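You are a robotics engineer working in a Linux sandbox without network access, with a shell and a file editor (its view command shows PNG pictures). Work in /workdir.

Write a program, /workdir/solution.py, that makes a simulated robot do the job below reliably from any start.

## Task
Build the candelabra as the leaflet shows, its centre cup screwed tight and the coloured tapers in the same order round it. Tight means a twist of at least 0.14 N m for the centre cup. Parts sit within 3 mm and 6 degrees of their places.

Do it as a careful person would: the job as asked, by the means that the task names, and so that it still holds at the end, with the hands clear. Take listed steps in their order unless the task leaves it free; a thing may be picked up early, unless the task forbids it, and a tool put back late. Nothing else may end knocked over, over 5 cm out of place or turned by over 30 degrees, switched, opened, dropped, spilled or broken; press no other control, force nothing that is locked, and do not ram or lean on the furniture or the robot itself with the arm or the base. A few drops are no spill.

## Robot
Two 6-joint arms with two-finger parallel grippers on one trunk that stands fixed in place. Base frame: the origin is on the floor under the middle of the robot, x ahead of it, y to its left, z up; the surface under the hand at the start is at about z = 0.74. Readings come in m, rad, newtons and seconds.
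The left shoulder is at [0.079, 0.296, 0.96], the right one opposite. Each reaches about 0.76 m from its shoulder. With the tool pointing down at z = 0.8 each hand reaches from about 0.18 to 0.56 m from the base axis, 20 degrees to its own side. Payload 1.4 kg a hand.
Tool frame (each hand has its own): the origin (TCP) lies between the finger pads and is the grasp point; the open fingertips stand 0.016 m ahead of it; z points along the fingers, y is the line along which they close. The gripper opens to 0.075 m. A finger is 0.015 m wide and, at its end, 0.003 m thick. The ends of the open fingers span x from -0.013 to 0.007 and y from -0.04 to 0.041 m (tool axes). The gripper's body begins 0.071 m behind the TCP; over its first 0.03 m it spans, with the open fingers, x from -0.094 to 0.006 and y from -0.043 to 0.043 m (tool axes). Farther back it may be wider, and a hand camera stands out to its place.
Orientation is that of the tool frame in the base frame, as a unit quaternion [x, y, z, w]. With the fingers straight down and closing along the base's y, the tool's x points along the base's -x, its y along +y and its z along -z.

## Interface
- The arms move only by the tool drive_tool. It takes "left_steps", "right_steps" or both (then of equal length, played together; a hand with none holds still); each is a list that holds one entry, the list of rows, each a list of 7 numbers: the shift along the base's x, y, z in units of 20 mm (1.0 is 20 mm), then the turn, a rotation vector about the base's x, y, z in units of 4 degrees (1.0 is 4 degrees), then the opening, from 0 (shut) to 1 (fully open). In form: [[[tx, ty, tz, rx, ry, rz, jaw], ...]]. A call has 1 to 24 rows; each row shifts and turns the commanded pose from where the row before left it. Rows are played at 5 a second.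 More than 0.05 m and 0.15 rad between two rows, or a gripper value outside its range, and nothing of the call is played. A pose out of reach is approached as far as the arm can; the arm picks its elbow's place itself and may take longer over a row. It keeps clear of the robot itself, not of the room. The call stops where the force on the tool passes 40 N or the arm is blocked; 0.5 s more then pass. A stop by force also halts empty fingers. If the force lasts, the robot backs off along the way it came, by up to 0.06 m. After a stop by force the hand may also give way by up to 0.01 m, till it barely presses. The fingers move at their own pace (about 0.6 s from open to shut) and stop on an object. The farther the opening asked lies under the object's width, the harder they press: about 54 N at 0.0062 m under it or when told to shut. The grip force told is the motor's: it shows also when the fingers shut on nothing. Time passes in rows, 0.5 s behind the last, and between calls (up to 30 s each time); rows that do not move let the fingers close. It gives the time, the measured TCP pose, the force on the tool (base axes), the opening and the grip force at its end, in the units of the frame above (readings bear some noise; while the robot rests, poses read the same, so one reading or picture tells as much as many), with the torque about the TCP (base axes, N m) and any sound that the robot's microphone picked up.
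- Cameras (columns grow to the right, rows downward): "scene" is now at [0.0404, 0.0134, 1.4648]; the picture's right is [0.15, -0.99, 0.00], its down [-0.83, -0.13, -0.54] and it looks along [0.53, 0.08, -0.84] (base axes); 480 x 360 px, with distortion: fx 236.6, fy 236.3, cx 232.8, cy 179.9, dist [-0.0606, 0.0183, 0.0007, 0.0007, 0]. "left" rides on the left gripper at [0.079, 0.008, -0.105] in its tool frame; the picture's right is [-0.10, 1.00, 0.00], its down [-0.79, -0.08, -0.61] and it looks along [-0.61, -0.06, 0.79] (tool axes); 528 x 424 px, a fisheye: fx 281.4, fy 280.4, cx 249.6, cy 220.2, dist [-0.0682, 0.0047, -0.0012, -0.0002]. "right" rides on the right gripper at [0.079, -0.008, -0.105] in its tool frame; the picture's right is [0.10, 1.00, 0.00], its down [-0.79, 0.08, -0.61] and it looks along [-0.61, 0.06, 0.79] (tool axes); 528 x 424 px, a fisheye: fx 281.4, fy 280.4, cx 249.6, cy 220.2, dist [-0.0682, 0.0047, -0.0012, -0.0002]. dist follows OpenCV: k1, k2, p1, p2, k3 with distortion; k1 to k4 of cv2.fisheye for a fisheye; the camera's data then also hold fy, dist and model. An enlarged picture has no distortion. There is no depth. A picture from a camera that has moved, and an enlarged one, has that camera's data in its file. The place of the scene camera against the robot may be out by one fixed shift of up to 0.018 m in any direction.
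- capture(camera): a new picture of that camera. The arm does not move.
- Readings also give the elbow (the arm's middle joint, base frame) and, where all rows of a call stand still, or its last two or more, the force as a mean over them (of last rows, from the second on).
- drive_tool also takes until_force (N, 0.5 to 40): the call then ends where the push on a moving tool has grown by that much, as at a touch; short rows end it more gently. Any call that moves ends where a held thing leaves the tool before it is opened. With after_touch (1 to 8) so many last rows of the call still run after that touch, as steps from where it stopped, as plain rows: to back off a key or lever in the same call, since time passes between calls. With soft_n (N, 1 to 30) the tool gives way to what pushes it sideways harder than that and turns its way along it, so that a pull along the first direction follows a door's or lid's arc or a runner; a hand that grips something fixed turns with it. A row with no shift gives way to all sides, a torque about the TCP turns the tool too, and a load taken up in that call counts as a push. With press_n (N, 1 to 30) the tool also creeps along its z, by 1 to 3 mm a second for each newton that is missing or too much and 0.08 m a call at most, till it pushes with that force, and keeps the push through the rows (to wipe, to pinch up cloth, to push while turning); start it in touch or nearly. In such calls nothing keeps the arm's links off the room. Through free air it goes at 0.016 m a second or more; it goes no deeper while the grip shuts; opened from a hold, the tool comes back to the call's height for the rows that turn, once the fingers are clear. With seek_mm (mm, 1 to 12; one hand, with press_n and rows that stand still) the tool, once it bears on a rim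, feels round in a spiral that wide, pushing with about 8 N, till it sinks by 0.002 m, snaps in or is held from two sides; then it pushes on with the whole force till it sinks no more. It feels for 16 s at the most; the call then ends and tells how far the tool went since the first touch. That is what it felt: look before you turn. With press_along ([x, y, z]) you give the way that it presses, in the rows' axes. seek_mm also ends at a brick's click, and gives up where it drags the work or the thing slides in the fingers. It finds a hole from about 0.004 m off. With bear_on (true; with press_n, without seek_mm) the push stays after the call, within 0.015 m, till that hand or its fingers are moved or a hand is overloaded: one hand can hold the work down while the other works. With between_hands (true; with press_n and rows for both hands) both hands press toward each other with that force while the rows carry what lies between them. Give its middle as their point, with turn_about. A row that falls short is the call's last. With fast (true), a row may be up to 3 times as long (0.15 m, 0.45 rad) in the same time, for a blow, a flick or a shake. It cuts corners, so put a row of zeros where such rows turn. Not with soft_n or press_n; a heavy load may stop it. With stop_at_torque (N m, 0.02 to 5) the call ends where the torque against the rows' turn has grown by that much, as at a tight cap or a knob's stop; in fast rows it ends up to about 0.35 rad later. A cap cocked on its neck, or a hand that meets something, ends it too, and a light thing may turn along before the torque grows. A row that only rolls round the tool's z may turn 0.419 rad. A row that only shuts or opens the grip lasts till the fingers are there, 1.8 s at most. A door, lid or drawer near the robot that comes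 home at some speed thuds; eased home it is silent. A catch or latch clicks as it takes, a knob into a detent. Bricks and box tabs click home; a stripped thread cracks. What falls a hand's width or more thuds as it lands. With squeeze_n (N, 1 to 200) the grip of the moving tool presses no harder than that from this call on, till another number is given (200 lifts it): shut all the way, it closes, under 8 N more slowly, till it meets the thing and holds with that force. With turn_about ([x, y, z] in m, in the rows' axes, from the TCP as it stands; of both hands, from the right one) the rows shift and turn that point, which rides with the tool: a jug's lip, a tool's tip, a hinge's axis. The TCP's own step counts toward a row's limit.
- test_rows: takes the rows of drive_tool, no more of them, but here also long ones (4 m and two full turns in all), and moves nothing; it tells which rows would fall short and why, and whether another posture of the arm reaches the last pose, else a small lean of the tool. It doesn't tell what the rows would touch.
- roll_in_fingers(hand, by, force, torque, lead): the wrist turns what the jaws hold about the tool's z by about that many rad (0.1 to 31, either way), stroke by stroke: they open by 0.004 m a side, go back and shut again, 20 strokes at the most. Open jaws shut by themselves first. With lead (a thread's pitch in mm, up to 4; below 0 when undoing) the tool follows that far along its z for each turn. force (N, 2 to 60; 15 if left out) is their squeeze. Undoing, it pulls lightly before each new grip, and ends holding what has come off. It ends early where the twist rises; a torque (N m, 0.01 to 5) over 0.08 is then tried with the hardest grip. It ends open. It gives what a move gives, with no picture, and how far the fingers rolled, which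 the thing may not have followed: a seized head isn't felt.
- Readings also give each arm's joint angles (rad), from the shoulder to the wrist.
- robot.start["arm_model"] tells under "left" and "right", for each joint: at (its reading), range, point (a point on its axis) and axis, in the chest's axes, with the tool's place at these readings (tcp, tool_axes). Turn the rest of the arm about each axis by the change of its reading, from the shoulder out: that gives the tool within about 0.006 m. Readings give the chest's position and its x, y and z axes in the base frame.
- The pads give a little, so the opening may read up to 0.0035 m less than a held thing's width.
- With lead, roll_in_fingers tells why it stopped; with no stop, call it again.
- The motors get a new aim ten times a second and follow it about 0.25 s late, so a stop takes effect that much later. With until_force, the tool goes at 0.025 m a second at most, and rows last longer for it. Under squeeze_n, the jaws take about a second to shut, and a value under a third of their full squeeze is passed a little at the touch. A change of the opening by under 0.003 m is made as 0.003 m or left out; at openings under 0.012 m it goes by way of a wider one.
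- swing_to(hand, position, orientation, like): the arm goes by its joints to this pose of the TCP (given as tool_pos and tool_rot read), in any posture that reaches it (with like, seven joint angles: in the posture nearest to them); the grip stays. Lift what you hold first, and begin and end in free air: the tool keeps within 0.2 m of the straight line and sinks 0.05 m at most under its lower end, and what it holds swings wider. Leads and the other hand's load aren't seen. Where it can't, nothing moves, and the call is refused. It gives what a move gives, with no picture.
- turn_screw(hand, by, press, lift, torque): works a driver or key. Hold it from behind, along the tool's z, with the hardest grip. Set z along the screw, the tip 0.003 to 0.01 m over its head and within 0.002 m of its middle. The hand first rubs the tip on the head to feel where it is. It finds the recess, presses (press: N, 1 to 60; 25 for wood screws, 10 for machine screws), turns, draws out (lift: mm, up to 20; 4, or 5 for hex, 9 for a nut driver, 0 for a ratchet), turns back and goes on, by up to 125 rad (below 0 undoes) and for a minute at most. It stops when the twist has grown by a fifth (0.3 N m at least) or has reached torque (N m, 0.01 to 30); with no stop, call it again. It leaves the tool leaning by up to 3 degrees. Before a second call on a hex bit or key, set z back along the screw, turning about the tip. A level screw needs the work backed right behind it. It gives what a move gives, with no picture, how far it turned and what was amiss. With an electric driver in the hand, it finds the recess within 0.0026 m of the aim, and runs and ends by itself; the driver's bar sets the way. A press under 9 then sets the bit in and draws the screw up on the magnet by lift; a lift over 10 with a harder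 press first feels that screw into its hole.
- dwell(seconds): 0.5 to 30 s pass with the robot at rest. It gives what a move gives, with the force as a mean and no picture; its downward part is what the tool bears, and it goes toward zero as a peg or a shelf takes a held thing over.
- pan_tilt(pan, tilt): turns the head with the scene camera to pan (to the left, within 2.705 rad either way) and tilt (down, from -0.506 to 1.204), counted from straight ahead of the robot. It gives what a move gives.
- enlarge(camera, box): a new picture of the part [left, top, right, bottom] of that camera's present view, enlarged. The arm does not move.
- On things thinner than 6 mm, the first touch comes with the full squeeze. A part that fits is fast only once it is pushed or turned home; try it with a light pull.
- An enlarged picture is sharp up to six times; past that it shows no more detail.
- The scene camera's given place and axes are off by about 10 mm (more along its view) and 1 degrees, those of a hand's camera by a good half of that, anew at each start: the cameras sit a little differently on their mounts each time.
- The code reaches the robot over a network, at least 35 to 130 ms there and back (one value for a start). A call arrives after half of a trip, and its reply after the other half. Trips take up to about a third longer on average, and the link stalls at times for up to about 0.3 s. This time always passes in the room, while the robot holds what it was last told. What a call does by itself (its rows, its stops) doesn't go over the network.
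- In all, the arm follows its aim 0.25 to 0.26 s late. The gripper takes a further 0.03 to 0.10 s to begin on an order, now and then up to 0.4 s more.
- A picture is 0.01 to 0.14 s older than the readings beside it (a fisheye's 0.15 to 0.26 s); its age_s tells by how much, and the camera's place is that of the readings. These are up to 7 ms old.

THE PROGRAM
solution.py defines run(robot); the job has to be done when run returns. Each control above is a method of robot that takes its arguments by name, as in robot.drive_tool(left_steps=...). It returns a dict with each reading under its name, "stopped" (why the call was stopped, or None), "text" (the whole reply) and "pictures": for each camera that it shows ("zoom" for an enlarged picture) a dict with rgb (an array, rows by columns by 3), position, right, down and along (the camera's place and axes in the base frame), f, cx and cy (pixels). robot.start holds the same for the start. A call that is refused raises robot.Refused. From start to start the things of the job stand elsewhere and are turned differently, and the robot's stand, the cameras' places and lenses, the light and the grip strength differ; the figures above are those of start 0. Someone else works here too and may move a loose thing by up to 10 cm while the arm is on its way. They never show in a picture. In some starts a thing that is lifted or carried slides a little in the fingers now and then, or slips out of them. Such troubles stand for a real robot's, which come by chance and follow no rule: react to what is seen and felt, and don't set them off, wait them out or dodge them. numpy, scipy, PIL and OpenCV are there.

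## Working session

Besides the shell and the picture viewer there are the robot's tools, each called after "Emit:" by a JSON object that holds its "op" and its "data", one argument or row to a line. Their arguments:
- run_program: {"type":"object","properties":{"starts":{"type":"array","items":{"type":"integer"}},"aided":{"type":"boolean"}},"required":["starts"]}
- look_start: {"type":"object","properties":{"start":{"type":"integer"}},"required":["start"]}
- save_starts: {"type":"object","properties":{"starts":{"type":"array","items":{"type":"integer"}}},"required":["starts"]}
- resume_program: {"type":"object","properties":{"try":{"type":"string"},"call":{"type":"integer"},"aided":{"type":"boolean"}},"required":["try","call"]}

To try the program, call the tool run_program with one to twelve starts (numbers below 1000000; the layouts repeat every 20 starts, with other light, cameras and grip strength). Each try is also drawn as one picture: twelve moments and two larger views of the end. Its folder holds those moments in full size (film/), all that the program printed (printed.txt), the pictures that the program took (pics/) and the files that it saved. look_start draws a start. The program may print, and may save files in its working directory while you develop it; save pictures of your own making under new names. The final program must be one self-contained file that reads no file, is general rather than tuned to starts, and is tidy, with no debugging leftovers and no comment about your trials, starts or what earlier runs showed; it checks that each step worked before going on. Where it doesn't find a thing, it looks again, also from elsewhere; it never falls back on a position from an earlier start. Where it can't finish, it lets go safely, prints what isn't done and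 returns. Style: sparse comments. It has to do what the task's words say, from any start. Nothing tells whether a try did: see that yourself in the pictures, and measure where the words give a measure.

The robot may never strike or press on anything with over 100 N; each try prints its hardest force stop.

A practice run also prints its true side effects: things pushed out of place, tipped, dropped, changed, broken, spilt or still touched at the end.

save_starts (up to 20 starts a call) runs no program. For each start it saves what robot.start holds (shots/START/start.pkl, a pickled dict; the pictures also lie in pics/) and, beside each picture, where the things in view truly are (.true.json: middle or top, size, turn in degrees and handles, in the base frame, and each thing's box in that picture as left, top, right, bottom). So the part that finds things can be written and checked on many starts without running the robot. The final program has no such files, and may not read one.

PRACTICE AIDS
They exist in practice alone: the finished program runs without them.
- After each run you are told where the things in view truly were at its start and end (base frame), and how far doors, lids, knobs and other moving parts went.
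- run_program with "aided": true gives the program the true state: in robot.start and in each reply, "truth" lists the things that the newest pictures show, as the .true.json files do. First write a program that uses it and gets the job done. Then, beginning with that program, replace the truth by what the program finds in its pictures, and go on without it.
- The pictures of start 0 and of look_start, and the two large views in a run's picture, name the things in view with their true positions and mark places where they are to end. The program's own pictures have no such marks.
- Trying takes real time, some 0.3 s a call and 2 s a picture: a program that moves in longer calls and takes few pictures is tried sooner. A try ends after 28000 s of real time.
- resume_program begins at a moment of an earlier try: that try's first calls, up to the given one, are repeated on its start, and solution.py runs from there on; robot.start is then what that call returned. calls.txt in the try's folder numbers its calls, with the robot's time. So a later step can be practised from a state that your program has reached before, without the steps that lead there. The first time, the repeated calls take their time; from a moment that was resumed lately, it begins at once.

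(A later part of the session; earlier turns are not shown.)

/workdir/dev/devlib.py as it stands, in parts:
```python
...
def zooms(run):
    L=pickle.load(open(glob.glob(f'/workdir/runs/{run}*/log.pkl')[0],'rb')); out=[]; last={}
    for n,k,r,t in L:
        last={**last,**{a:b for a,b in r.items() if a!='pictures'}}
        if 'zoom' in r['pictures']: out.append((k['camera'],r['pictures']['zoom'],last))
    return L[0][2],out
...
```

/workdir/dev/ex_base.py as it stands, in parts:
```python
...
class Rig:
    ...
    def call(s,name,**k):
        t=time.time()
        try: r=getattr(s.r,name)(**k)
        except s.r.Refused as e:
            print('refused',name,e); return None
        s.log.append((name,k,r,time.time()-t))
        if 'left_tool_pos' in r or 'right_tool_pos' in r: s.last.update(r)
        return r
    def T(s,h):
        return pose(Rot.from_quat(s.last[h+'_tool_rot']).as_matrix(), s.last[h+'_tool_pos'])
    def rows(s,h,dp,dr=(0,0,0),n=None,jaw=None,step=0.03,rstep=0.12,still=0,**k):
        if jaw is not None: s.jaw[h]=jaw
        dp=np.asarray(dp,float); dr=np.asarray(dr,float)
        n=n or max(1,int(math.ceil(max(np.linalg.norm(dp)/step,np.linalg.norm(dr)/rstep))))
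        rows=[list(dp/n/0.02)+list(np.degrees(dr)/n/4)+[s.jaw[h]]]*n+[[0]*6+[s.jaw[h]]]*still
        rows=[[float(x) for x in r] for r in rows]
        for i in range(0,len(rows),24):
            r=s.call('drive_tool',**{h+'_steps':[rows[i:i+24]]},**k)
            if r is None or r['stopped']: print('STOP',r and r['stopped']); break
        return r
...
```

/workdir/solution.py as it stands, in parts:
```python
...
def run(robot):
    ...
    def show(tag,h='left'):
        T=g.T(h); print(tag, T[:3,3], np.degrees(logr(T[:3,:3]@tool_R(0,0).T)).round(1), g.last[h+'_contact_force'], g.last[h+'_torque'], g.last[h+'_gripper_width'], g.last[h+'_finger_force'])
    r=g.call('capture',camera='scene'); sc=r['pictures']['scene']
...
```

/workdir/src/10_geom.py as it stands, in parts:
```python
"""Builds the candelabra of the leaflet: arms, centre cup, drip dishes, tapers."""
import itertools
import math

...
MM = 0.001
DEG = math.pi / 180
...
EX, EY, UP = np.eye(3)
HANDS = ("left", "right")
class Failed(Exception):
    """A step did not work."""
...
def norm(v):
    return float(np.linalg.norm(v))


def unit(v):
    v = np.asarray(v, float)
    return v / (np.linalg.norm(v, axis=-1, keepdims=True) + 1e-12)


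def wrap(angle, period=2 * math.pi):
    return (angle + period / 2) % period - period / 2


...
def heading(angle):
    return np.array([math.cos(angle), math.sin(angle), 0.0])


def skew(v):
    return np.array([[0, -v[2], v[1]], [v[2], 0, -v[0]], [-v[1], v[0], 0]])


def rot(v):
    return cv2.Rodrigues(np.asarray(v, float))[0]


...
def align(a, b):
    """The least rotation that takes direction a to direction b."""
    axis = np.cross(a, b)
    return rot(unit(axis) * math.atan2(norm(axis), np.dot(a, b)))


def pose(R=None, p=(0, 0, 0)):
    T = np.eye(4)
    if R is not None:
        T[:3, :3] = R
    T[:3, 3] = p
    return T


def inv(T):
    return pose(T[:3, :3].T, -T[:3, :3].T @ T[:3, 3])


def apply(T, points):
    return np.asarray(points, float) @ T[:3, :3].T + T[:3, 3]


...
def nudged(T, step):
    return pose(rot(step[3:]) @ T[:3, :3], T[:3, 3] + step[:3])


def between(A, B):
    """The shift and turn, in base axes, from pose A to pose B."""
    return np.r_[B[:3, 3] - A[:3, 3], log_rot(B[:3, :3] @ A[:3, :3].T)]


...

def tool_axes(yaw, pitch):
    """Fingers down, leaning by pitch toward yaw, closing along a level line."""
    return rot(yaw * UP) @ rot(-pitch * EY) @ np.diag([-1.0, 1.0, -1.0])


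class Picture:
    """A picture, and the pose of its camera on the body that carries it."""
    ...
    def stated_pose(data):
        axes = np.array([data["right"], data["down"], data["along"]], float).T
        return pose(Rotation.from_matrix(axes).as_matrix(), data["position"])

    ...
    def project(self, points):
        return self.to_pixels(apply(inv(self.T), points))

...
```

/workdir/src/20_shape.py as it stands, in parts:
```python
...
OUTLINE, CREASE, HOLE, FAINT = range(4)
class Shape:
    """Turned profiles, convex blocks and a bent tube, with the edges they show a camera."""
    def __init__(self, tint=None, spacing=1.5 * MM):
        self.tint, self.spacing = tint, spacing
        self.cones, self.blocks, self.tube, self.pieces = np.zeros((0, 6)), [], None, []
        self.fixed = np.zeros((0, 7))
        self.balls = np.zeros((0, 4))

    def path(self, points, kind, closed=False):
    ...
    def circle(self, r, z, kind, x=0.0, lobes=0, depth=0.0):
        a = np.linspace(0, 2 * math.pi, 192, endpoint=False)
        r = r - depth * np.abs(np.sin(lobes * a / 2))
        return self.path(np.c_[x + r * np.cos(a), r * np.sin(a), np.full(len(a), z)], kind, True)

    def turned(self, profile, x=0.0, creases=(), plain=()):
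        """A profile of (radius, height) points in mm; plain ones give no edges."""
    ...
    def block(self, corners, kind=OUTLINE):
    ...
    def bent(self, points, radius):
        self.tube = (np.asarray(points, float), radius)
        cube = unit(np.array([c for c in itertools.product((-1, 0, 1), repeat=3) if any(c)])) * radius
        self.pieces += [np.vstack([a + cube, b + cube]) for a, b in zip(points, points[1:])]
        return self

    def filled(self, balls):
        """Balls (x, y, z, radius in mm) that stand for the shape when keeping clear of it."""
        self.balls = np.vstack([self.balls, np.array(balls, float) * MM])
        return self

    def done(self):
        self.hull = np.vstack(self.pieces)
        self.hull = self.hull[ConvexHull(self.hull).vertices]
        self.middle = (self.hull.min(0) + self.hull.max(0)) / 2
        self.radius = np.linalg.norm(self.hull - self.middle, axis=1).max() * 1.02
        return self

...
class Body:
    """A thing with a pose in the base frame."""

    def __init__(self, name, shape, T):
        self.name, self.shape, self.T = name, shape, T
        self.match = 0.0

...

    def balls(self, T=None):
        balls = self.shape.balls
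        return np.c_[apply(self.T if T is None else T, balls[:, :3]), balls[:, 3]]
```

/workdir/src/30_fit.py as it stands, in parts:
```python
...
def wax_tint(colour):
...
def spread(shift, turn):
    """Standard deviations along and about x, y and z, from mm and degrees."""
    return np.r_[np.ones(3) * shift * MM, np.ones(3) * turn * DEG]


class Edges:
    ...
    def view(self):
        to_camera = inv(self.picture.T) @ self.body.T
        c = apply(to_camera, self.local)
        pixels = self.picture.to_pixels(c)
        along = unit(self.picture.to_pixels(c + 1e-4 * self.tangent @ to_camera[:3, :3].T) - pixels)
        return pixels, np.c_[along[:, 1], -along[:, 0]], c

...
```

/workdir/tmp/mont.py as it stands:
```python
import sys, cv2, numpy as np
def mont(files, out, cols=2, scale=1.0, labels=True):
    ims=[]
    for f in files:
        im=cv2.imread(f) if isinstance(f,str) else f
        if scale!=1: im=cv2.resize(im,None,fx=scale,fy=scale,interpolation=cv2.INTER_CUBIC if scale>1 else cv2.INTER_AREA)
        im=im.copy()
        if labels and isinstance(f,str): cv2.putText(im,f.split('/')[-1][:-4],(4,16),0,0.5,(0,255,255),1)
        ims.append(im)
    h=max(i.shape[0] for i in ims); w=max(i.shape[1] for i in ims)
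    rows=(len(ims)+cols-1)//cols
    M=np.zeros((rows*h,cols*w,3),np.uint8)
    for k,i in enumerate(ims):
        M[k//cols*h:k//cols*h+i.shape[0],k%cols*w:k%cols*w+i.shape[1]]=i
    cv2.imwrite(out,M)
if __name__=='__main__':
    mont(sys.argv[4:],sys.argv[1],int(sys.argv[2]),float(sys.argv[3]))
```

View /workdir/tmp/a.png

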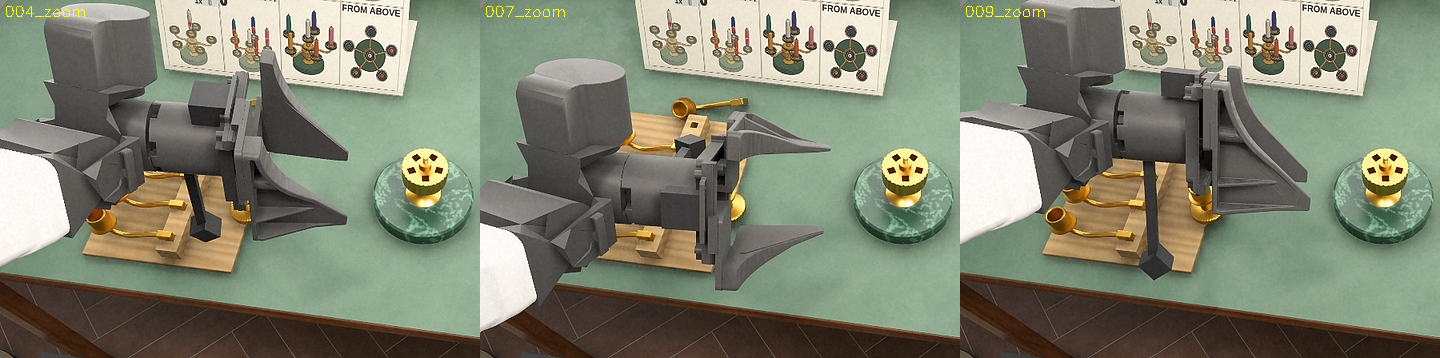

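```bash
cd /workdir && python3 - <<'EOF'
import re
s=open('src/20_shape.py').read()
s=s.replace('''        self.balls = np.zeros((0, 4))
''','''        self.solids = []
''')
a=s.index('    def filled(self, balls)'); b=s.index('    def done(self)')
s=s[:a]+'''    def rod(self, a, b, radius):
        """A cylinder, in mm, for others to keep clear of."""
        a, b = np.array(a) * MM, np.array(b) * MM
        self.solids.append((pose(align(UP, unit(b - a)), (a + b) / 2), np.array([0, 0, norm(b - a) / 2]), radius * MM))
        return self

    def slab(self, low, high):
        """A box, in mm, for others to keep clear of."""
        low, high = np.array(low) * MM, np.array(high) * MM
        self.solids.append((pose(None, (low + high) / 2), (high - low) / 2, 0.0))
        return self

'''+s[b:]
a=s.index('    def balls(self, T=None)')
s=s[:a].rstrip()+'''


def skin(pieces, spacing):
    """Points spread over the surfaces of convex pieces."""
    corners, rest = [], []
    for piece in pieces:
        hull = ConvexHull(piece)
        corners.append(piece[hull.vertices])
        a, b = piece[hull.simplices.ravel()], piece[np.roll(hull.simplices, 1, 1).ravel()]
        count = int(np.linalg.norm(a - b, axis=1).max() / spacing) + 2
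        rest += [a + share * (b - a) for share in np.linspace(0, 1, count + 1)[1:-1]]
    points = np.vstack(corners + rest)
    return points[np.unique(np.floor(points / spacing), axis=0, return_index=True)[1]]
'''
s=s.replace('''    def __init__(self, name, shape, T):
        self.name, self.shape, self.T = name, shape, T
''','''    def __init__(self, name, shape, T, doubt=None):
        self.name, self.shape, self.T, self.doubt = name, shape, T, doubt
''')
open('src/20_shape.py','w').write(s)
s=open('src/10_geom.py').read()
s=s.replace('import itertools\n','import functools\nimport itertools\n')
open('src/10_geom.py','w').write(s)
EOF
cat > src/40_parts.py <<'EOF'
# ---------------------------------------------------------------- the parts (sizes in mm)

WAX = {"white": (200, 200, 195), "blue": (35, 55, 150), "pink": (215, 105, 145),
       "orange": (220, 90, 20), "yellow": (220, 155, 20), "teal": (20, 125, 125)}
HUB_TOP, SOCKET_OUT, SOCKET_HALF, STUD_TOP = 87.6, 20.0, 5.0, 108.1
TENON, BLOCK_TOP, ARM_LENGTH = 20.0, 9.7, 88.5
ARM_CUP_TOP, CENTRE_CUP_TOP, CUP_WALL, CUP_DEPTH = 45.1, 60.0, 19.4, 18.0
DISH_HEIGHT, DISH_RADIUS, TAPER_RADIUS = 12.5, 27.5, 10.3


def with_cup(shape, lower, top, x=0.0):
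    """Adds a flanged candle cup on top of the lower profile."""
    flange, count = top - CUP_WALL, len(lower)
    profile = [(17.9, flange - 3.7), (18.4, flange - 3.3), (18.4, flange), (14.2, flange), (13.45, top - 0.6),
               (12.85, top), (11.3, top), (10.8, top - 0.5), (10.8, top - CUP_DEPTH), (0, top - CUP_DEPTH)]
    shape.turned(lower + profile, x * MM, plain=[count + i for i in (3, 6, 7, 8)])
    shape.circle(10.8 * MM, (top - 0.4) * MM, HOLE, x * MM)
    return shape.rod((x, 0, flange), (x, 0, top), 14).rod((x, 0, flange - 6), (x, 0, flange), 18.4)


def arm_shape():
    shape = Shape(brass_tint)
    levels = ((4.65, 0), (4.65, 1 - TENON), (3.65, -TENON))
    shape.block(np.array([(a * w, b * w, z) for a in (-1, 1) for b in (-1, 1) for w, z in levels]) * MM)
    shape.box((-4.3, -4.68, 0), (16, 4.68, BLOCK_TOP))
    bends = [(14, 5.45), (22, 4.3), (30, 3.3), (39, 0.9), (49, -2.4), (59, -5.3), (68, -5.8), (76, -3.4),
             (82.7, 1.2), (86.7, 8), (89, 18)]
    tube = np.array([(x, 0, z) for x, z in bends])
    shape.bent(tube * MM, 3.53 * MM)
    for a, b in ((0, 2), (2, 6), (6, 8), (8, 10)):
        shape.rod(tube[a], tube[b], 4.3)
    shape.slab((-4.7, -4.7, 0), (16, 4.7, BLOCK_TOP)).slab((-4.7, -4.7, -TENON), (4.7, 4.7, 0))
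    return with_cup(shape, [(0, 17), (5, 17)], ARM_CUP_TOP, ARM_LENGTH).done()


def centre_cup_shape():
    shape = Shape(brass_tint).rod((0, 0, 0), (0, 0, 11), 26).rod((0, 0, 11), (0, 0, 35), 8.5)
    return with_cup(shape, [(0, 0), (26, 0), (26, 8.2), (8.3, 14), (8.3, 32)], CENTRE_CUP_TOP).done()


def foot_shape():
    shape = Shape(brass_tint)
    shape.turned([(26, 24.4), (25, 24.9), (10, 34.4), (10, 40), (14, 50), (14, 63.7), (32.1, 63.7),
                  (32.1, HUB_TOP), (9, HUB_TOP), (9, 98.1), (3.4, 98.1), (3.4, STUD_TOP - 0.7), (2.7, STUD_TOP),
                  (0, STUD_TOP)], creases=(7, 9), plain=(1, 2, 3, 4, 5, 8, 10))
    square = np.array([(1, 1, 0), (-1, 1, 0), (-1, -1, 0), (1, -1, 0)]) * SOCKET_HALF * MM
    for k in range(5):
        shape.path(apply(socket_pose(k), square), HOLE, True)
    shape.circle(72 * MM, 24.5 * MM, FAINT)
    for low, high, radius in ((0, 25, 75), (25, 64, 20), (64, HUB_TOP, 32.3), (HUB_TOP, 98, 9), (98, STUD_TOP, 3.5)):
        shape.rod((0, 0, low), (0, 0, high), radius)
    return shape.done()


def socket_pose(k):
    return pose(rot(k * 72 * DEG * UP)) @ pose(None, np.array([SOCKET_OUT, 0, HUB_TOP]) * MM)


def dish_shape():
    shape = Shape(black_tint)
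    shape.turned([(14.5, 0), (26.3, 0), (27.2, DISH_HEIGHT), (25, DISH_HEIGHT), (24.3, 2), (14.5, 2), (14.5, 0)],
                 creases=(2,), plain=(3, 4, 6))
    shape.circle(25 * MM, DISH_HEIGHT * MM, HOLE)
    return shape.rod((0, 0, 0), (0, 0, DISH_HEIGHT), DISH_RADIUS).done()


def taper_shape(colour):
    shape = Shape(wax_tint(colour))
    shape.turned([(0, 0), (9.3, 0), (TAPER_RADIUS, 1.5), (10.1, 58.5), (9.2, 97), (1.7, 106.4), (0, 106.4)])
    return shape.rod((0, 0, 0), (0, 0, 102), TAPER_RADIUS).rod((0, 0, 102), (0, 0, 116), 3).done()


def board_shape(half, low, high):
    """A board with a block on it that holds parts."""
    shape = Shape(wood_tint, 3 * MM).box((-half[0], -half[1], 0), (*half, 8)).box(low, high, CREASE)
    shape.half = np.array(half) * MM
    return shape.slab(low, high).done()


# Sections of a finger: z, the two x, the inner face, the outer face at each x.
FINGER = np.array([(16, 4.6, -5.6, 0.2, 2.9, 0.8), (4, 6.8, -14.5, -0.2, 3.3, 3.4), (-10, 6.2, -26.5, 0.2, 6.8, 5.5),
                   (-25, 6.6, -37.9, 0.7, 10.8, 11), (-42, 6.4, -51.1, 1.2, 19, 19.5),
                   (-58, 7, -88, 3.4, 22.5, 24), (-71, 5.5, -92.3, 3.4, 23.4, 23)])


def finger_sections(width, side):
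    return np.array([[(x, side * (width / 2 + y), z) for x, y in ((x0, inner), (x0, out0), (x1, out1), (x1, inner))]
                     for z, x0, x1, inner, out0, out1 in FINGER]) * MM


@functools.lru_cache(None)
def gripper_shape(width):
    shape = Shape(black_tint, 2 * MM)
    for side in (-1, 1):
        sections = finger_sections(width, side)
        shape.path(sections[0], OUTLINE, True)
        for a, b in zip(sections, sections[1:]):
            shape.block(np.vstack([a, b]), None)
            for k in range(4):
                shape.path([a[k], b[k]], OUTLINE)
    shape.box((-94, -43, -101), (6, 43, -71), None)
    shape.turned([(0, -101), (32, -101), (32, -290), (0, -290)], -44 * MM, plain=range(4))
    return shape.slab((-94, -62, -101), (6, 62, 16)).slab((-130, -45, -290), (92, 45, -90)).done()


@functools.lru_cache(None)
def gripper_skin(width):
    """Groups of points that stand for the gripper when it keeps clear of things."""
    groups = []
    for side in (-1, 1):
        sections = finger_sections(width, side)
        pieces = [np.vstack(pair) for pair in zip(sections, sections[1:])]
        groups += [np.vstack([sections[0], skin(pieces[:3], 7 * MM)]), skin(pieces[3:], 15 * MM)]
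    boxes = [((-94, -45, -101), (6, 45, -71)), ((-125, -40, -290), (-10, 40, -200)), ((-80, -34, -200), (-10, 34, -101)),
             ((-12, -16, -125), (66, 16, -105)), ((62, -25, -125), (97, 25, -88))]
    corners = [np.array(list(itertools.product(*zip(low, high)))) * MM for low, high in boxes]
    return groups + [skin([c], size * MM) for c, size in zip(corners, (18, 35, 25, 18, 16))]


ARM, CENTRE_CUP, FOOT, DISH = arm_shape(), centre_cup_shape(), foot_shape(), dish_shape()
TAPERS = {name: taper_shape(colour) for name, colour in WAX.items()}
RACK = board_shape((132.4, 108.2), (-124.5, -35.5, 8), (124.5, -5.7, 29.7))
TRAY = board_shape((142.5, 123.8), (34.4, -94.4, 8), (134.2, 94.4, 23.3))
EOF
cat > src/50_hand.py <<'EOF'
# ---------------------------------------------------------------- arms

class Chain:
    """The six moving joints of an arm; all methods take one posture or a stack of them."""

    REST = np.array([0, 0, 90, 90, 90, 0]) * DEG

    def __init__(self, model, chest):
        self.moving = [i for i, (low, high) in enumerate(model["range"]) if high > low]
        self.low, self.high = np.array(model["range"])[self.moving].T
        self.zero = np.array(model["at"])[self.moving]
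        self.points = apply(chest, np.array(model["point"])[self.moving])
        self.axes = unit(np.array(model["axis"])[self.moving]) @ chest[:3, :3].T
        self.tool = chest @ pose(Rotation.from_matrix(np.array(model["tool_axes"]).T).as_matrix(), model["tcp"])
        self.tool, self.points, self.axes = self.links(self.REST)
        self.zero = self.REST
        self.base = self.points[0] * (1, 1, 0)
        self.wrist = np.r_[self.points[5, :2], self.points[4, 2]]

    def links(self, q):
        """The tool's pose, and a point and the axis of each joint."""
        angles = (np.asarray(q) - self.zero)[..., None, None]
        T, points, axes = np.broadcast_to(np.eye(4), angles.shape[:-3] + (4, 4)), [], []
        for i, (point, axis) in enumerate(zip(self.points, self.axes)):
            points.append(T[..., :3, :3] @ point + T[..., :3, 3])
            axes.append(T[..., :3, :3] @ axis)
            twist = np.zeros((4, 4))
            twist[:3] = np.c_[skew(axis), np.cross(point, axis)]
            angle = angles[..., i, :, :]
            T = T @ (np.eye(4) + np.sin(angle) * twist + (1 - np.cos(angle)) * (twist @ twist))
        return T @ self.tool, np.stack(points, -2), np.stack(axes, -2)

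    def place(self, q):
        return self.links(q)[0]

    def jacobian(self, q):
        T, points, axes = self.links(q)
        return np.c_[np.cross(axes, T[:3, 3] - points), axes].T

    def solve(self, T):
        """The joint angles for a pose, and how much room they leave (negative: out of reach)."""
        T = T @ inv(self.tool)
        wrist = T[..., :3, :3] @ self.wrist + T[..., :3, 3] - self.base
        swing = np.arctan2(wrist[..., 1], wrist[..., 0])
        cos, sin = np.cos(swing)[..., None], np.sin(swing)[..., None]
        out, across = cos * T[..., 0, :3] + sin * T[..., 1, :3], cos * T[..., 1, :3] - sin * T[..., 0, :3]
        pitch = np.arctan2(out[..., 2], T[..., 2, 2])
        lean, roll = -np.arcsin(np.clip(across[..., 2], -1, 1)), np.arctan2(across[..., 0], across[..., 1])
        shoulder, elbow, knuckle, centre = (np.vstack([self.points[1:4], self.wrist]) - self.base) @ (1, 0, 1j)
        span = np.hypot(wrist[..., 0], wrist[..., 1]) + 1j * wrist[..., 2] - shoulder
        span = span - (centre - knuckle) * np.exp(-1j * pitch)
        upper, fore = elbow - shoulder, knuckle - elbow
        cosine = (abs(span) ** 2 - abs(upper) ** 2 - abs(fore) ** 2) / (2 * abs(upper) * abs(fore))
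        bend = np.arccos(np.clip(cosine, -1, 1))
        second = np.angle(fore / upper) + bend
        first = -np.angle(span / (upper + fore * np.exp(-1j * second)))
        q = self.REST + np.stack([swing * self.axes[0, 2], first, second, wrap(pitch - first - second),
                                  lean * self.axes[4, 0], roll * self.axes[5, 2]], -1)
        room = np.minimum(q - self.low, self.high - q).min(-1)
        return q, np.minimum(np.minimum(room, (0.93 - cosine) * 1.5), 1.25 - abs(lean))

    def loads(self, q):
        """The torque that the arm's own weight puts on each joint."""
        T, points, axes = self.links(q)
        masses = [(1.3, 1, (points[..., 1, :] + points[..., 2, :]) / 2),
                  (1.0, 2, (points[..., 2, :] + points[..., 3, :]) / 2), (0.4, 3, points[..., 4, :]),
                  (0.9, 5, T[..., :3, :3] @ (-0.035, 0, -0.12) + T[..., :3, 3])]
        torque = 0
        for mass, last, centre in masses:
            moment = np.cross(centre[..., None, :] - points, -9.81 * mass * UP)
            torque = torque + (moment * axes).sum(-1) * (np.arange(6) <= last)
        return torque


class Link:
    """The calls to the robot, and its newest readings."""

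    def __init__(self, robot):
        self.robot, self.readings = robot, dict(robot.start)

    def call(self, name, **arguments):
        try:
            reply = getattr(self.robot, name)(**arguments)
        except self.robot.Refused as refusal:
            raise Failed(f"{name} was refused: {refusal}") from None
        self.readings.update(reply)
        return reply

    def enlarged(self, camera, view, points, margin, least):
        """An enlarged picture's data that shows the points; view is the camera's whole picture."""
        pixels = view.project(points)
        whole = np.array([view.width, view.height], float)
        low, high = np.clip(pixels.min(0) - margin, 0, whole), np.clip(pixels.max(0) + margin, 0, whole)
        size = whole * min(1.0, max(((high - low) / whole).max(), least))
        corner = np.clip((low + high - size) / 2, 0, whole - size)
        box = [int(round(v)) for v in np.r_[corner, corner + size]]
        return self.call("enlarge", camera=camera, box=box)["pictures"]["zoom"]


class Hand:
    """One arm and its gripper. Poses are where the hand truly is, as far as pictures have told."""

    # The error's terms: joint offsets, give per unit of load, a shift of the base, a passing remainder.
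    USUAL = np.zeros(21)
    DOUBT = np.r_[np.full(6, 0.02), 0, 0.004, 0.006, 0.03, 0.03, 0.03, np.full(3, 8 * MM), spread(2, 0.5)]
    PLAY = np.array([4, 11, 10, 10, 9, 8]) * 1e-3

    def __init__(self, link, side):
        self.link, self.side = link, side
        start = link.readings
        chest = pose(Rotation.from_matrix(np.array(start["chest axes"]).T).as_matrix(), start["chest position"])
        self.chain = Chain(start["arm_model"][side], chest)
        self.error, self.doubt = self.USUAL.copy(), np.diag(self.DOUBT ** 2)
        self.play, self.lag = self.PLAY.copy(), np.zeros(6)
        self.body, self.held, self.grip, self.jaw, self.squeeze = Body(side, None, np.eye(4)), None, None, 1.0, 200
        self.q = self.joints()
        self.update()
        data = start["pictures"][side]
        self.view = Picture(data, self.body, inv(self.chain.place(self.q)) @ Picture.stated_pose(data))

    def reading(self, name):
        return self.link.readings[f"{self.side}_{name}"]

    @property
    def T(self):
        return self.body.T

    @property
    def width(self):
        return self.reading("gripper_width")

    def joints(self):
        """The joint readings, made finer by those of the tool's pose."""
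        q = np.array(self.reading("joint angles"))[self.chain.moving]
        read = pose(Rotation.from_quat(self.reading("tool_rot")).as_matrix(), self.reading("tool_pos"))
        weight = np.repeat([5e3, 1e3], 3)
        A = np.vstack([self.chain.jacobian(q) * weight[:, None], 1.6e3 * np.eye(6)])
        return q + np.linalg.lstsq(A, np.r_[between(self.chain.place(q), read) * weight, np.zeros(6)], rcond=None)[0]

    def bent_by(self, q):
        return self.error[:6] + self.error[6:12] * self.chain.loads(q)

    def place(self, q):
        T = self.chain.place(q + self.bent_by(q))
        T[..., :3, :3] = rot(self.error[18:]) @ T[..., :3, :3]
        T[..., :3, 3] += self.error[12:15] + self.error[15:18]
        return T

    def solve(self, T):
        T = np.array(T)
        T[..., :3, :3] = rot(-self.error[18:]) @ T[..., :3, :3]
        T[..., :3, 3] -= self.error[12:15] + self.error[15:18]
        true, _ = self.chain.solve(T)
        q = true - self.bent_by(true - self.bent_by(true))
        return q, np.minimum(self.chain.solve(T)[1], self.chain.solve(self.chain.place(q))[1])

    def slopes(self):
        J = self.chain.jacobian(self.q + self.bent_by(self.q))
        return np.c_[J, J * self.chain.loads(self.q), np.eye(6, 3), np.eye(6)]

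    def tie(self):
        H = np.kron(np.eye(2), self.T[:3, :3].T) @ self.slopes()
        return Tie(self.body, H @ self.doubt @ H.T + np.diag(spread(0.3, 0.1) ** 2))

    def learn(self, covariance):
        """Takes up the pose that a fit has given the hand's body."""
        seen, H = self.T.copy(), self.slopes()
        expected = H @ self.doubt @ H.T
        gain = self.doubt @ H.T @ np.linalg.inv(expected)
        for _ in range(3):
            self.error += gain @ between(self.place(self.q), seen)
        self.doubt += gain @ (covariance - expected) @ gain.T
        if self.held:
            self.grip = inv(seen) @ self.held.T
        self.update()

    def update(self):
        q = self.joints()
        kept = np.r_[np.ones(15), np.full(6, math.exp(-0.01 - norm(q - self.q) / 0.8))]
        self.q, self.error = q, self.error * kept
        self.doubt = self.doubt * np.outer(kept, kept) + np.diag((1 - kept ** 2) * self.DOUBT ** 2)
        self.body.T, self.body.shape = self.place(q), gripper_shape(round(self.width / MM * 2) / 2)
        if self.held:
            self.held.T = self.T @ self.grip

    def picture(self, points, margin=14):
        data = self.link.enlarged(self.side, self.view, points, margin, 0.3)
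        return Picture(data, self.body, self.view.mount)

    def send(self, aims, still=0, **options):
        """Commands the motors through a list of postures, one row each."""
        start, before = self.q + self.lag, self.q
        poses = self.chain.place(np.vstack([start] + list(aims) + [aims[-1]] * still))
        scale = np.repeat([20 * MM, 4 * DEG], 3)
        rows = [[float(v) for v in between(a, b) / scale] + [self.jaw] for a, b in zip(poses, poses[1:])]
        for i in range(0, len(rows), 24):
            stopped = self.link.call("drive_tool", **{f"{self.side}_steps": [rows[i:i + 24]]}, **options)["stopped"]
            if stopped:
                break
        self.update()
        self.lag = np.zeros(6) if stopped else aims[-1] - self.q
        if stopped:
            raise Failed(f"the {self.side} arm was stopped: {stopped}")
        return self.q - before

    def follow(self, path, step=0.035, free=True, still=0):
        """Moves through the postures, commanding each joint ahead by what its friction takes."""
        path = np.vstack([self.q, path])
        fine = np.vstack([np.linspace(a, b, 12, endpoint=False) for a, b in zip(path, path[1:])] + [path[-1]])
        poses = self.chain.place(fine)
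        moves = np.array([between(a, b) for a, b in zip(poses, poses[1:])]).reshape(-1, 2, 3)
        rows = np.r_[0, np.cumsum((np.linalg.norm(moves, axis=2) / (step, min(4 * step, 0.115))).max(1))]
        at = np.linspace(0, rows[-1], max(1, math.ceil(rows[-1])) + 1)
        postures = np.array([np.interp(at, rows, joint) for joint in fine.T]).T
        lag, anchor, aims = self.lag, self.q, []
        for q in postures[1:]:
            moving = abs(q - anchor) > 1.2e-3
            lag, anchor = np.where(moving, np.sign(q - anchor) * self.play, lag), np.where(moving, q, anchor)
            aims.append(q + lag)
        self.send(aims, still)
        if free:
            swept = abs(postures[-1] - postures[max(0, len(postures) - 4)]) > 0.03
            self.lag = np.where(swept, lag, np.clip(self.lag, -2 * self.play, 2 * self.play))

    def line(self, goal, step=0.015, free=True, still=0):
        """Moves the hand straight to a pose."""
        way = between(self.T, goal)
        count = int(max(norm(way[:3]) / 0.015, norm(way[3:]) / 0.1)) + 1
        q, room = self.solve([nudged(self.T, way * share) for share in np.linspace(0, 1, count + 1)[1:]])
        if room.min() < -0.04:
            raise Failed(f"the {self.side} hand can't reach there")
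        self.follow(np.clip(q, self.chain.low, self.chain.high), step, free, still)

    def settle(self, goal, point=(0, 0, 0), within=0.8 * MM, tries=4, step=0.015):
        """Moves to a pose and corrects till a point that rides on the hand is in place."""
        for _ in range(tries):
            self.line(goal, step, still=1)
            if norm(apply(goal, point) - self.body.point(point)) < within:
                break

    def open_to(self, width, squeeze=None):
        self.jaw = float(np.clip(width / 0.075, 0, 1))
        options = {"squeeze_n": squeeze} if squeeze else {}
        self.send([self.q + self.lag], **options)
EOF
cat > tmp/t.py <<'EOF'
exec(open('/workdir/dev/devlib.py').read())
class R: start=pickle.load(open('shots/3/start.pkl','rb'))
for side in HANDS:
    h=Hand(Link(R),side); c=h.chain
    print(c.points,c.axes,c.tool,h.q,sep='\n')
    q=np.random.uniform(c.low,c.high,(2000,6))*[.4,.5,.6,1,1,1]; T=c.place(q); q2,room=c.solve(T)
    ok=room>0; T2=c.place(q2)
    print(ok.mean(),np.abs(T2-T)[ok].max(),np.percentile(np.abs(q2-q)[ok].max(1),[50,90,99]),c.loads(h.q))
print([len(g) for g in gripper_skin(40)])
EOF
python3 tmp/t.py
```

```text
[[0.06   0.3    0.919 ]
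 [0.08   0.3    0.9599]
 [0.08   0.3    1.2239]
 [0.325  0.2999 1.2839]
 [0.3645 0.3    1.2099]
 [0.325  0.3    1.1746]]
[[ 0.  0. -1.]
 [ 0.  1.  0.]
 [ 0.  1. -0.]
 [ 0.  1. -0.]
 [ 1. -0. -0.]
 [ 0.  0.  1.]]
[[-1.     -0.     -0.      0.2809]
 [-0.      1.     -0.      0.3   ]
 [ 0.     -0.     -1.      1.0436]
 [ 0.      0.      0.      1.    ]]
[0.5449 0.2721 1.5321 1.3302 1.5638 0.541 ]
0.5175 0.0001079808828021167 [0.0001 0.0003 3.1417] [ 0.      6.6032  4.5492  0.0966  0.0441 -0.0008]
[[ 0.06   -0.3     0.919 ]
 [ 0.08   -0.3     0.9599]
 [ 0.08   -0.2999  1.2239]
 [ 0.325  -0.3     1.2839]
 [ 0.3645 -0.3     1.2099]
 [ 0.325  -0.3001  1.1746]]
[[ 0.      0.      1.    ]
 [ 0.0001  1.      0.    ]
 [ 0.0001  1.      0.    ]
 [ 0.0001  1.     -0.    ]
 [-1.      0.     -0.0001]
 [ 0.      0.     -1.    ]]
[[-1.      0.      0.      0.281 ]
 [ 0.      1.      0.     -0.3   ]
 [-0.      0.     -1.      1.0436]
 [ 0.      0.      0.      1.    ]]
[-0.6847  0.0903  1.6752  1.3716  1.5743 -0.6817]
0.4945 0.00025446862104056 [0.0002 0.0007 3.1419] [ 0.      5.2376  4.5489  0.0987 -0.0516  0.0004]
[76, 48, 76, 48, 74, 47, 47, 20, 40]
```

```bash
cd /workdir && cat > src/60_room.py <<'EOF'
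# ---------------------------------------------------------------- the room

def solid_distance(points, half, radius):
    flat = np.abs(points[..., :2]) - half[:2]
    side = np.hypot(*np.moveaxis(np.maximum(flat, 0), -1, 0)) + np.minimum(flat.max(-1), 0) - radius
    end = np.abs(points[..., 2]) - half[2]
    return np.hypot(np.maximum(side, 0), np.maximum(end, 0)) + np.minimum(np.maximum(side, end), 0)


class Room:
    """What stands on the table, and the scene camera."""

    WORK = np.array(list(itertools.product((0.21, 0.5, 0.8), (-0.56, 0.0, 0.66), (TABLE,))))

    def __init__(self, link):
        self.link = link
        self.boards, self.parts, self.fixtures = [], [], []
        self.head, self.view = Body("head", None, Picture.stated_pose(link.readings["pictures"]["scene"])), None
        self.stated = self.head.T.copy()
        trunk = Shape().box((-200, -380, 0), (135, 380, 1050)).slab((-200, -380, 0), (135, 380, 1050)).done()
        self.trunk = Body("trunk", trunk, np.eye(4))

    def framed(self, data):
        return Picture(data, self.head, inv(self.stated) @ Picture.stated_pose(data))

    def turn_head(self, pan, tilt):
        self.link.call("pan_tilt", pan=pan, tilt=tilt)
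        data = self.link.call("capture", camera="scene")["pictures"]["scene"]
        self.head.T = self.head.T @ inv(self.stated) @ Picture.stated_pose(data)
        self.stated = Picture.stated_pose(data)
        self.view = self.framed(data)

    def picture(self, points, margin=6):
        return self.framed(self.link.enlarged("scene", self.view, points, margin, 1 / 6.5))

    def mosaic(self, f=760.0):
        """One sharp picture of the whole work place, put together from enlarged ones."""
        view = self.view
        whole = np.array([view.width, view.height], float)
        pixels = np.clip(view.project(self.WORK), 0, whole)
        low, high, size = pixels.min(0), pixels.max(0), whole * view.f[0] / f * 1.05
        counts = np.ceil((high - low) / size * 1.03).astype(int)
        corners = itertools.product(*[np.linspace(a, b - s, n) for a, b, s, n in zip(low, high, size, counts)])
        tiles = [self.link.call("enlarge", camera="scene", box=[int(v) for v in np.r_[corner, corner + size]])
                 ["pictures"]["zoom"] for corner in corners]
        spans = np.array([(np.array([(0, 0), t["rgb"].shape[1::-1]]) - (t["cx"], t["cy"])) * f / t["f"] for t in tiles])
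        origin = spans[:, 0].min(0)
        shape = tuple(int(v) for v in spans[:, 1].max(0) - origin)
        total = np.zeros(shape[::-1] + (4,), np.float32)
        for tile, span in zip(tiles, spans):
            inside = np.pad(np.ones(np.array(tile["rgb"].shape[:2]) - 2, np.uint8), 1)
            weight = cv2.distanceTransform(inside, cv2.DIST_L1, 3)[..., None]
            M = np.c_[np.eye(2) * f / tile["f"], span[0] - origin]
            total += cv2.warpAffine(np.dstack([tile["rgb"] * weight, weight]), M, shape)
        rgb = np.where(total[..., 3:] > 0.1, total[..., :3] / np.maximum(total[..., 3:], 0.1), (90, 125, 100))
        return self.framed({**tiles[0], "rgb": rgb.round().astype(np.uint8), "f": f, "cx": -origin[0], "cy": -origin[1]})

    def ground(self, points, margin=0.0):
        """The height of the table or the board under each point."""
        height = np.full(points.shape[:-1], TABLE)
        for board in self.boards:
            inside = (np.abs(apply(inv(board.T), points)[..., :2]) < board.shape.half + margin).all(-1)
            height[inside] = BOARD
        return height

    def gaps(self, poses, groups, bodies, most=30 * MM):
        """For points that ride on each pose: the least gap to the bodies, and that to the ground."""
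        poses = np.asarray(poses).reshape(-1, 4, 4)
        solids = [(inv(body.T @ T), half, radius) for body in bodies for T, half, radius in body.shape.solids]
        things, ground = np.full(len(poses), most), np.full(len(poses), most)
        for group in groups:
            middle = (group.min(0) + group.max(0)) / 2
            size = np.linalg.norm(group - middle, axis=1).max()
            centres = poses[:, :3, :3] @ middle + poses[:, :3, 3]
            low = np.flatnonzero(centres[:, 2] - size < BOARD + most)
            points = group @ poses[low, :3, :3].transpose(0, 2, 1) + poses[low, None, :3, 3]
            ground[low] = np.minimum(ground[low], (points[..., 2] - self.ground(points, 2 * MM)).min(1))
            for T, half, radius in solids:
                near = np.flatnonzero(solid_distance(apply(T, centres), half, radius) - size < things)
                if len(near):
                    local = T @ poses[near]
                    points = group @ local[:, :3, :3].transpose(0, 2, 1) + local[:, None, :3, 3]
                    things[near] = np.minimum(things[near], solid_distance(points, half, radius).min(1))
        return things, ground
EOF
cat > dev/build.py <<'EOF'
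import glob,sys
src=[open(f).read().strip('\n') for f in sorted(glob.glob('/workdir/src/*.py'))]
extra=[open(f).read() for f in sys.argv[1:]]
open('/workdir/solution.py','w').write('\n\n\n'.join(src+extra)+'\n')
EOF
cat > dev/ex_survey.py <<'EOF'
import pickle
def run(robot):
    link=Link(robot); room=Room(link); hands=[Hand(link,s) for s in HANDS]; out={'start':robot.start}
    for h,sg in zip(hands,(1,-1)):
        q,_=h.solve(pose(tool_axes(1.1*sg,0),h.chain.base+0.24*heading(1.1*sg)+UP))
        h.follow([q],0.045)
    room.turn_head(0.1,0.95)
    m=room.mosaic()
    out['view']=link.readings['pictures']; out['mosaic']=dict(rgb=m.rgb,f=m.f[0],cx=m.centre[0],cy=m.centre[1],T=m.T); out['whole']=(room.view.rgb,room.view.f,room.view.centre,room.view.dist,room.view.T)
    out['fingers']=[]
    for h in hands:
        p=h.picture(h.body.point(np.vstack([finger_sections(75,s)[:4].reshape(-1,3) for s in (-1,1)])),25)
        out['fingers'].append((link.readings['pictures']['zoom'],h.width,h.view.mount))
    pickle.dump(out,open('survey.pkl','wb'))
EOF
python3 dev/build.py dev/ex_survey.py
```

```text
(no output)
```

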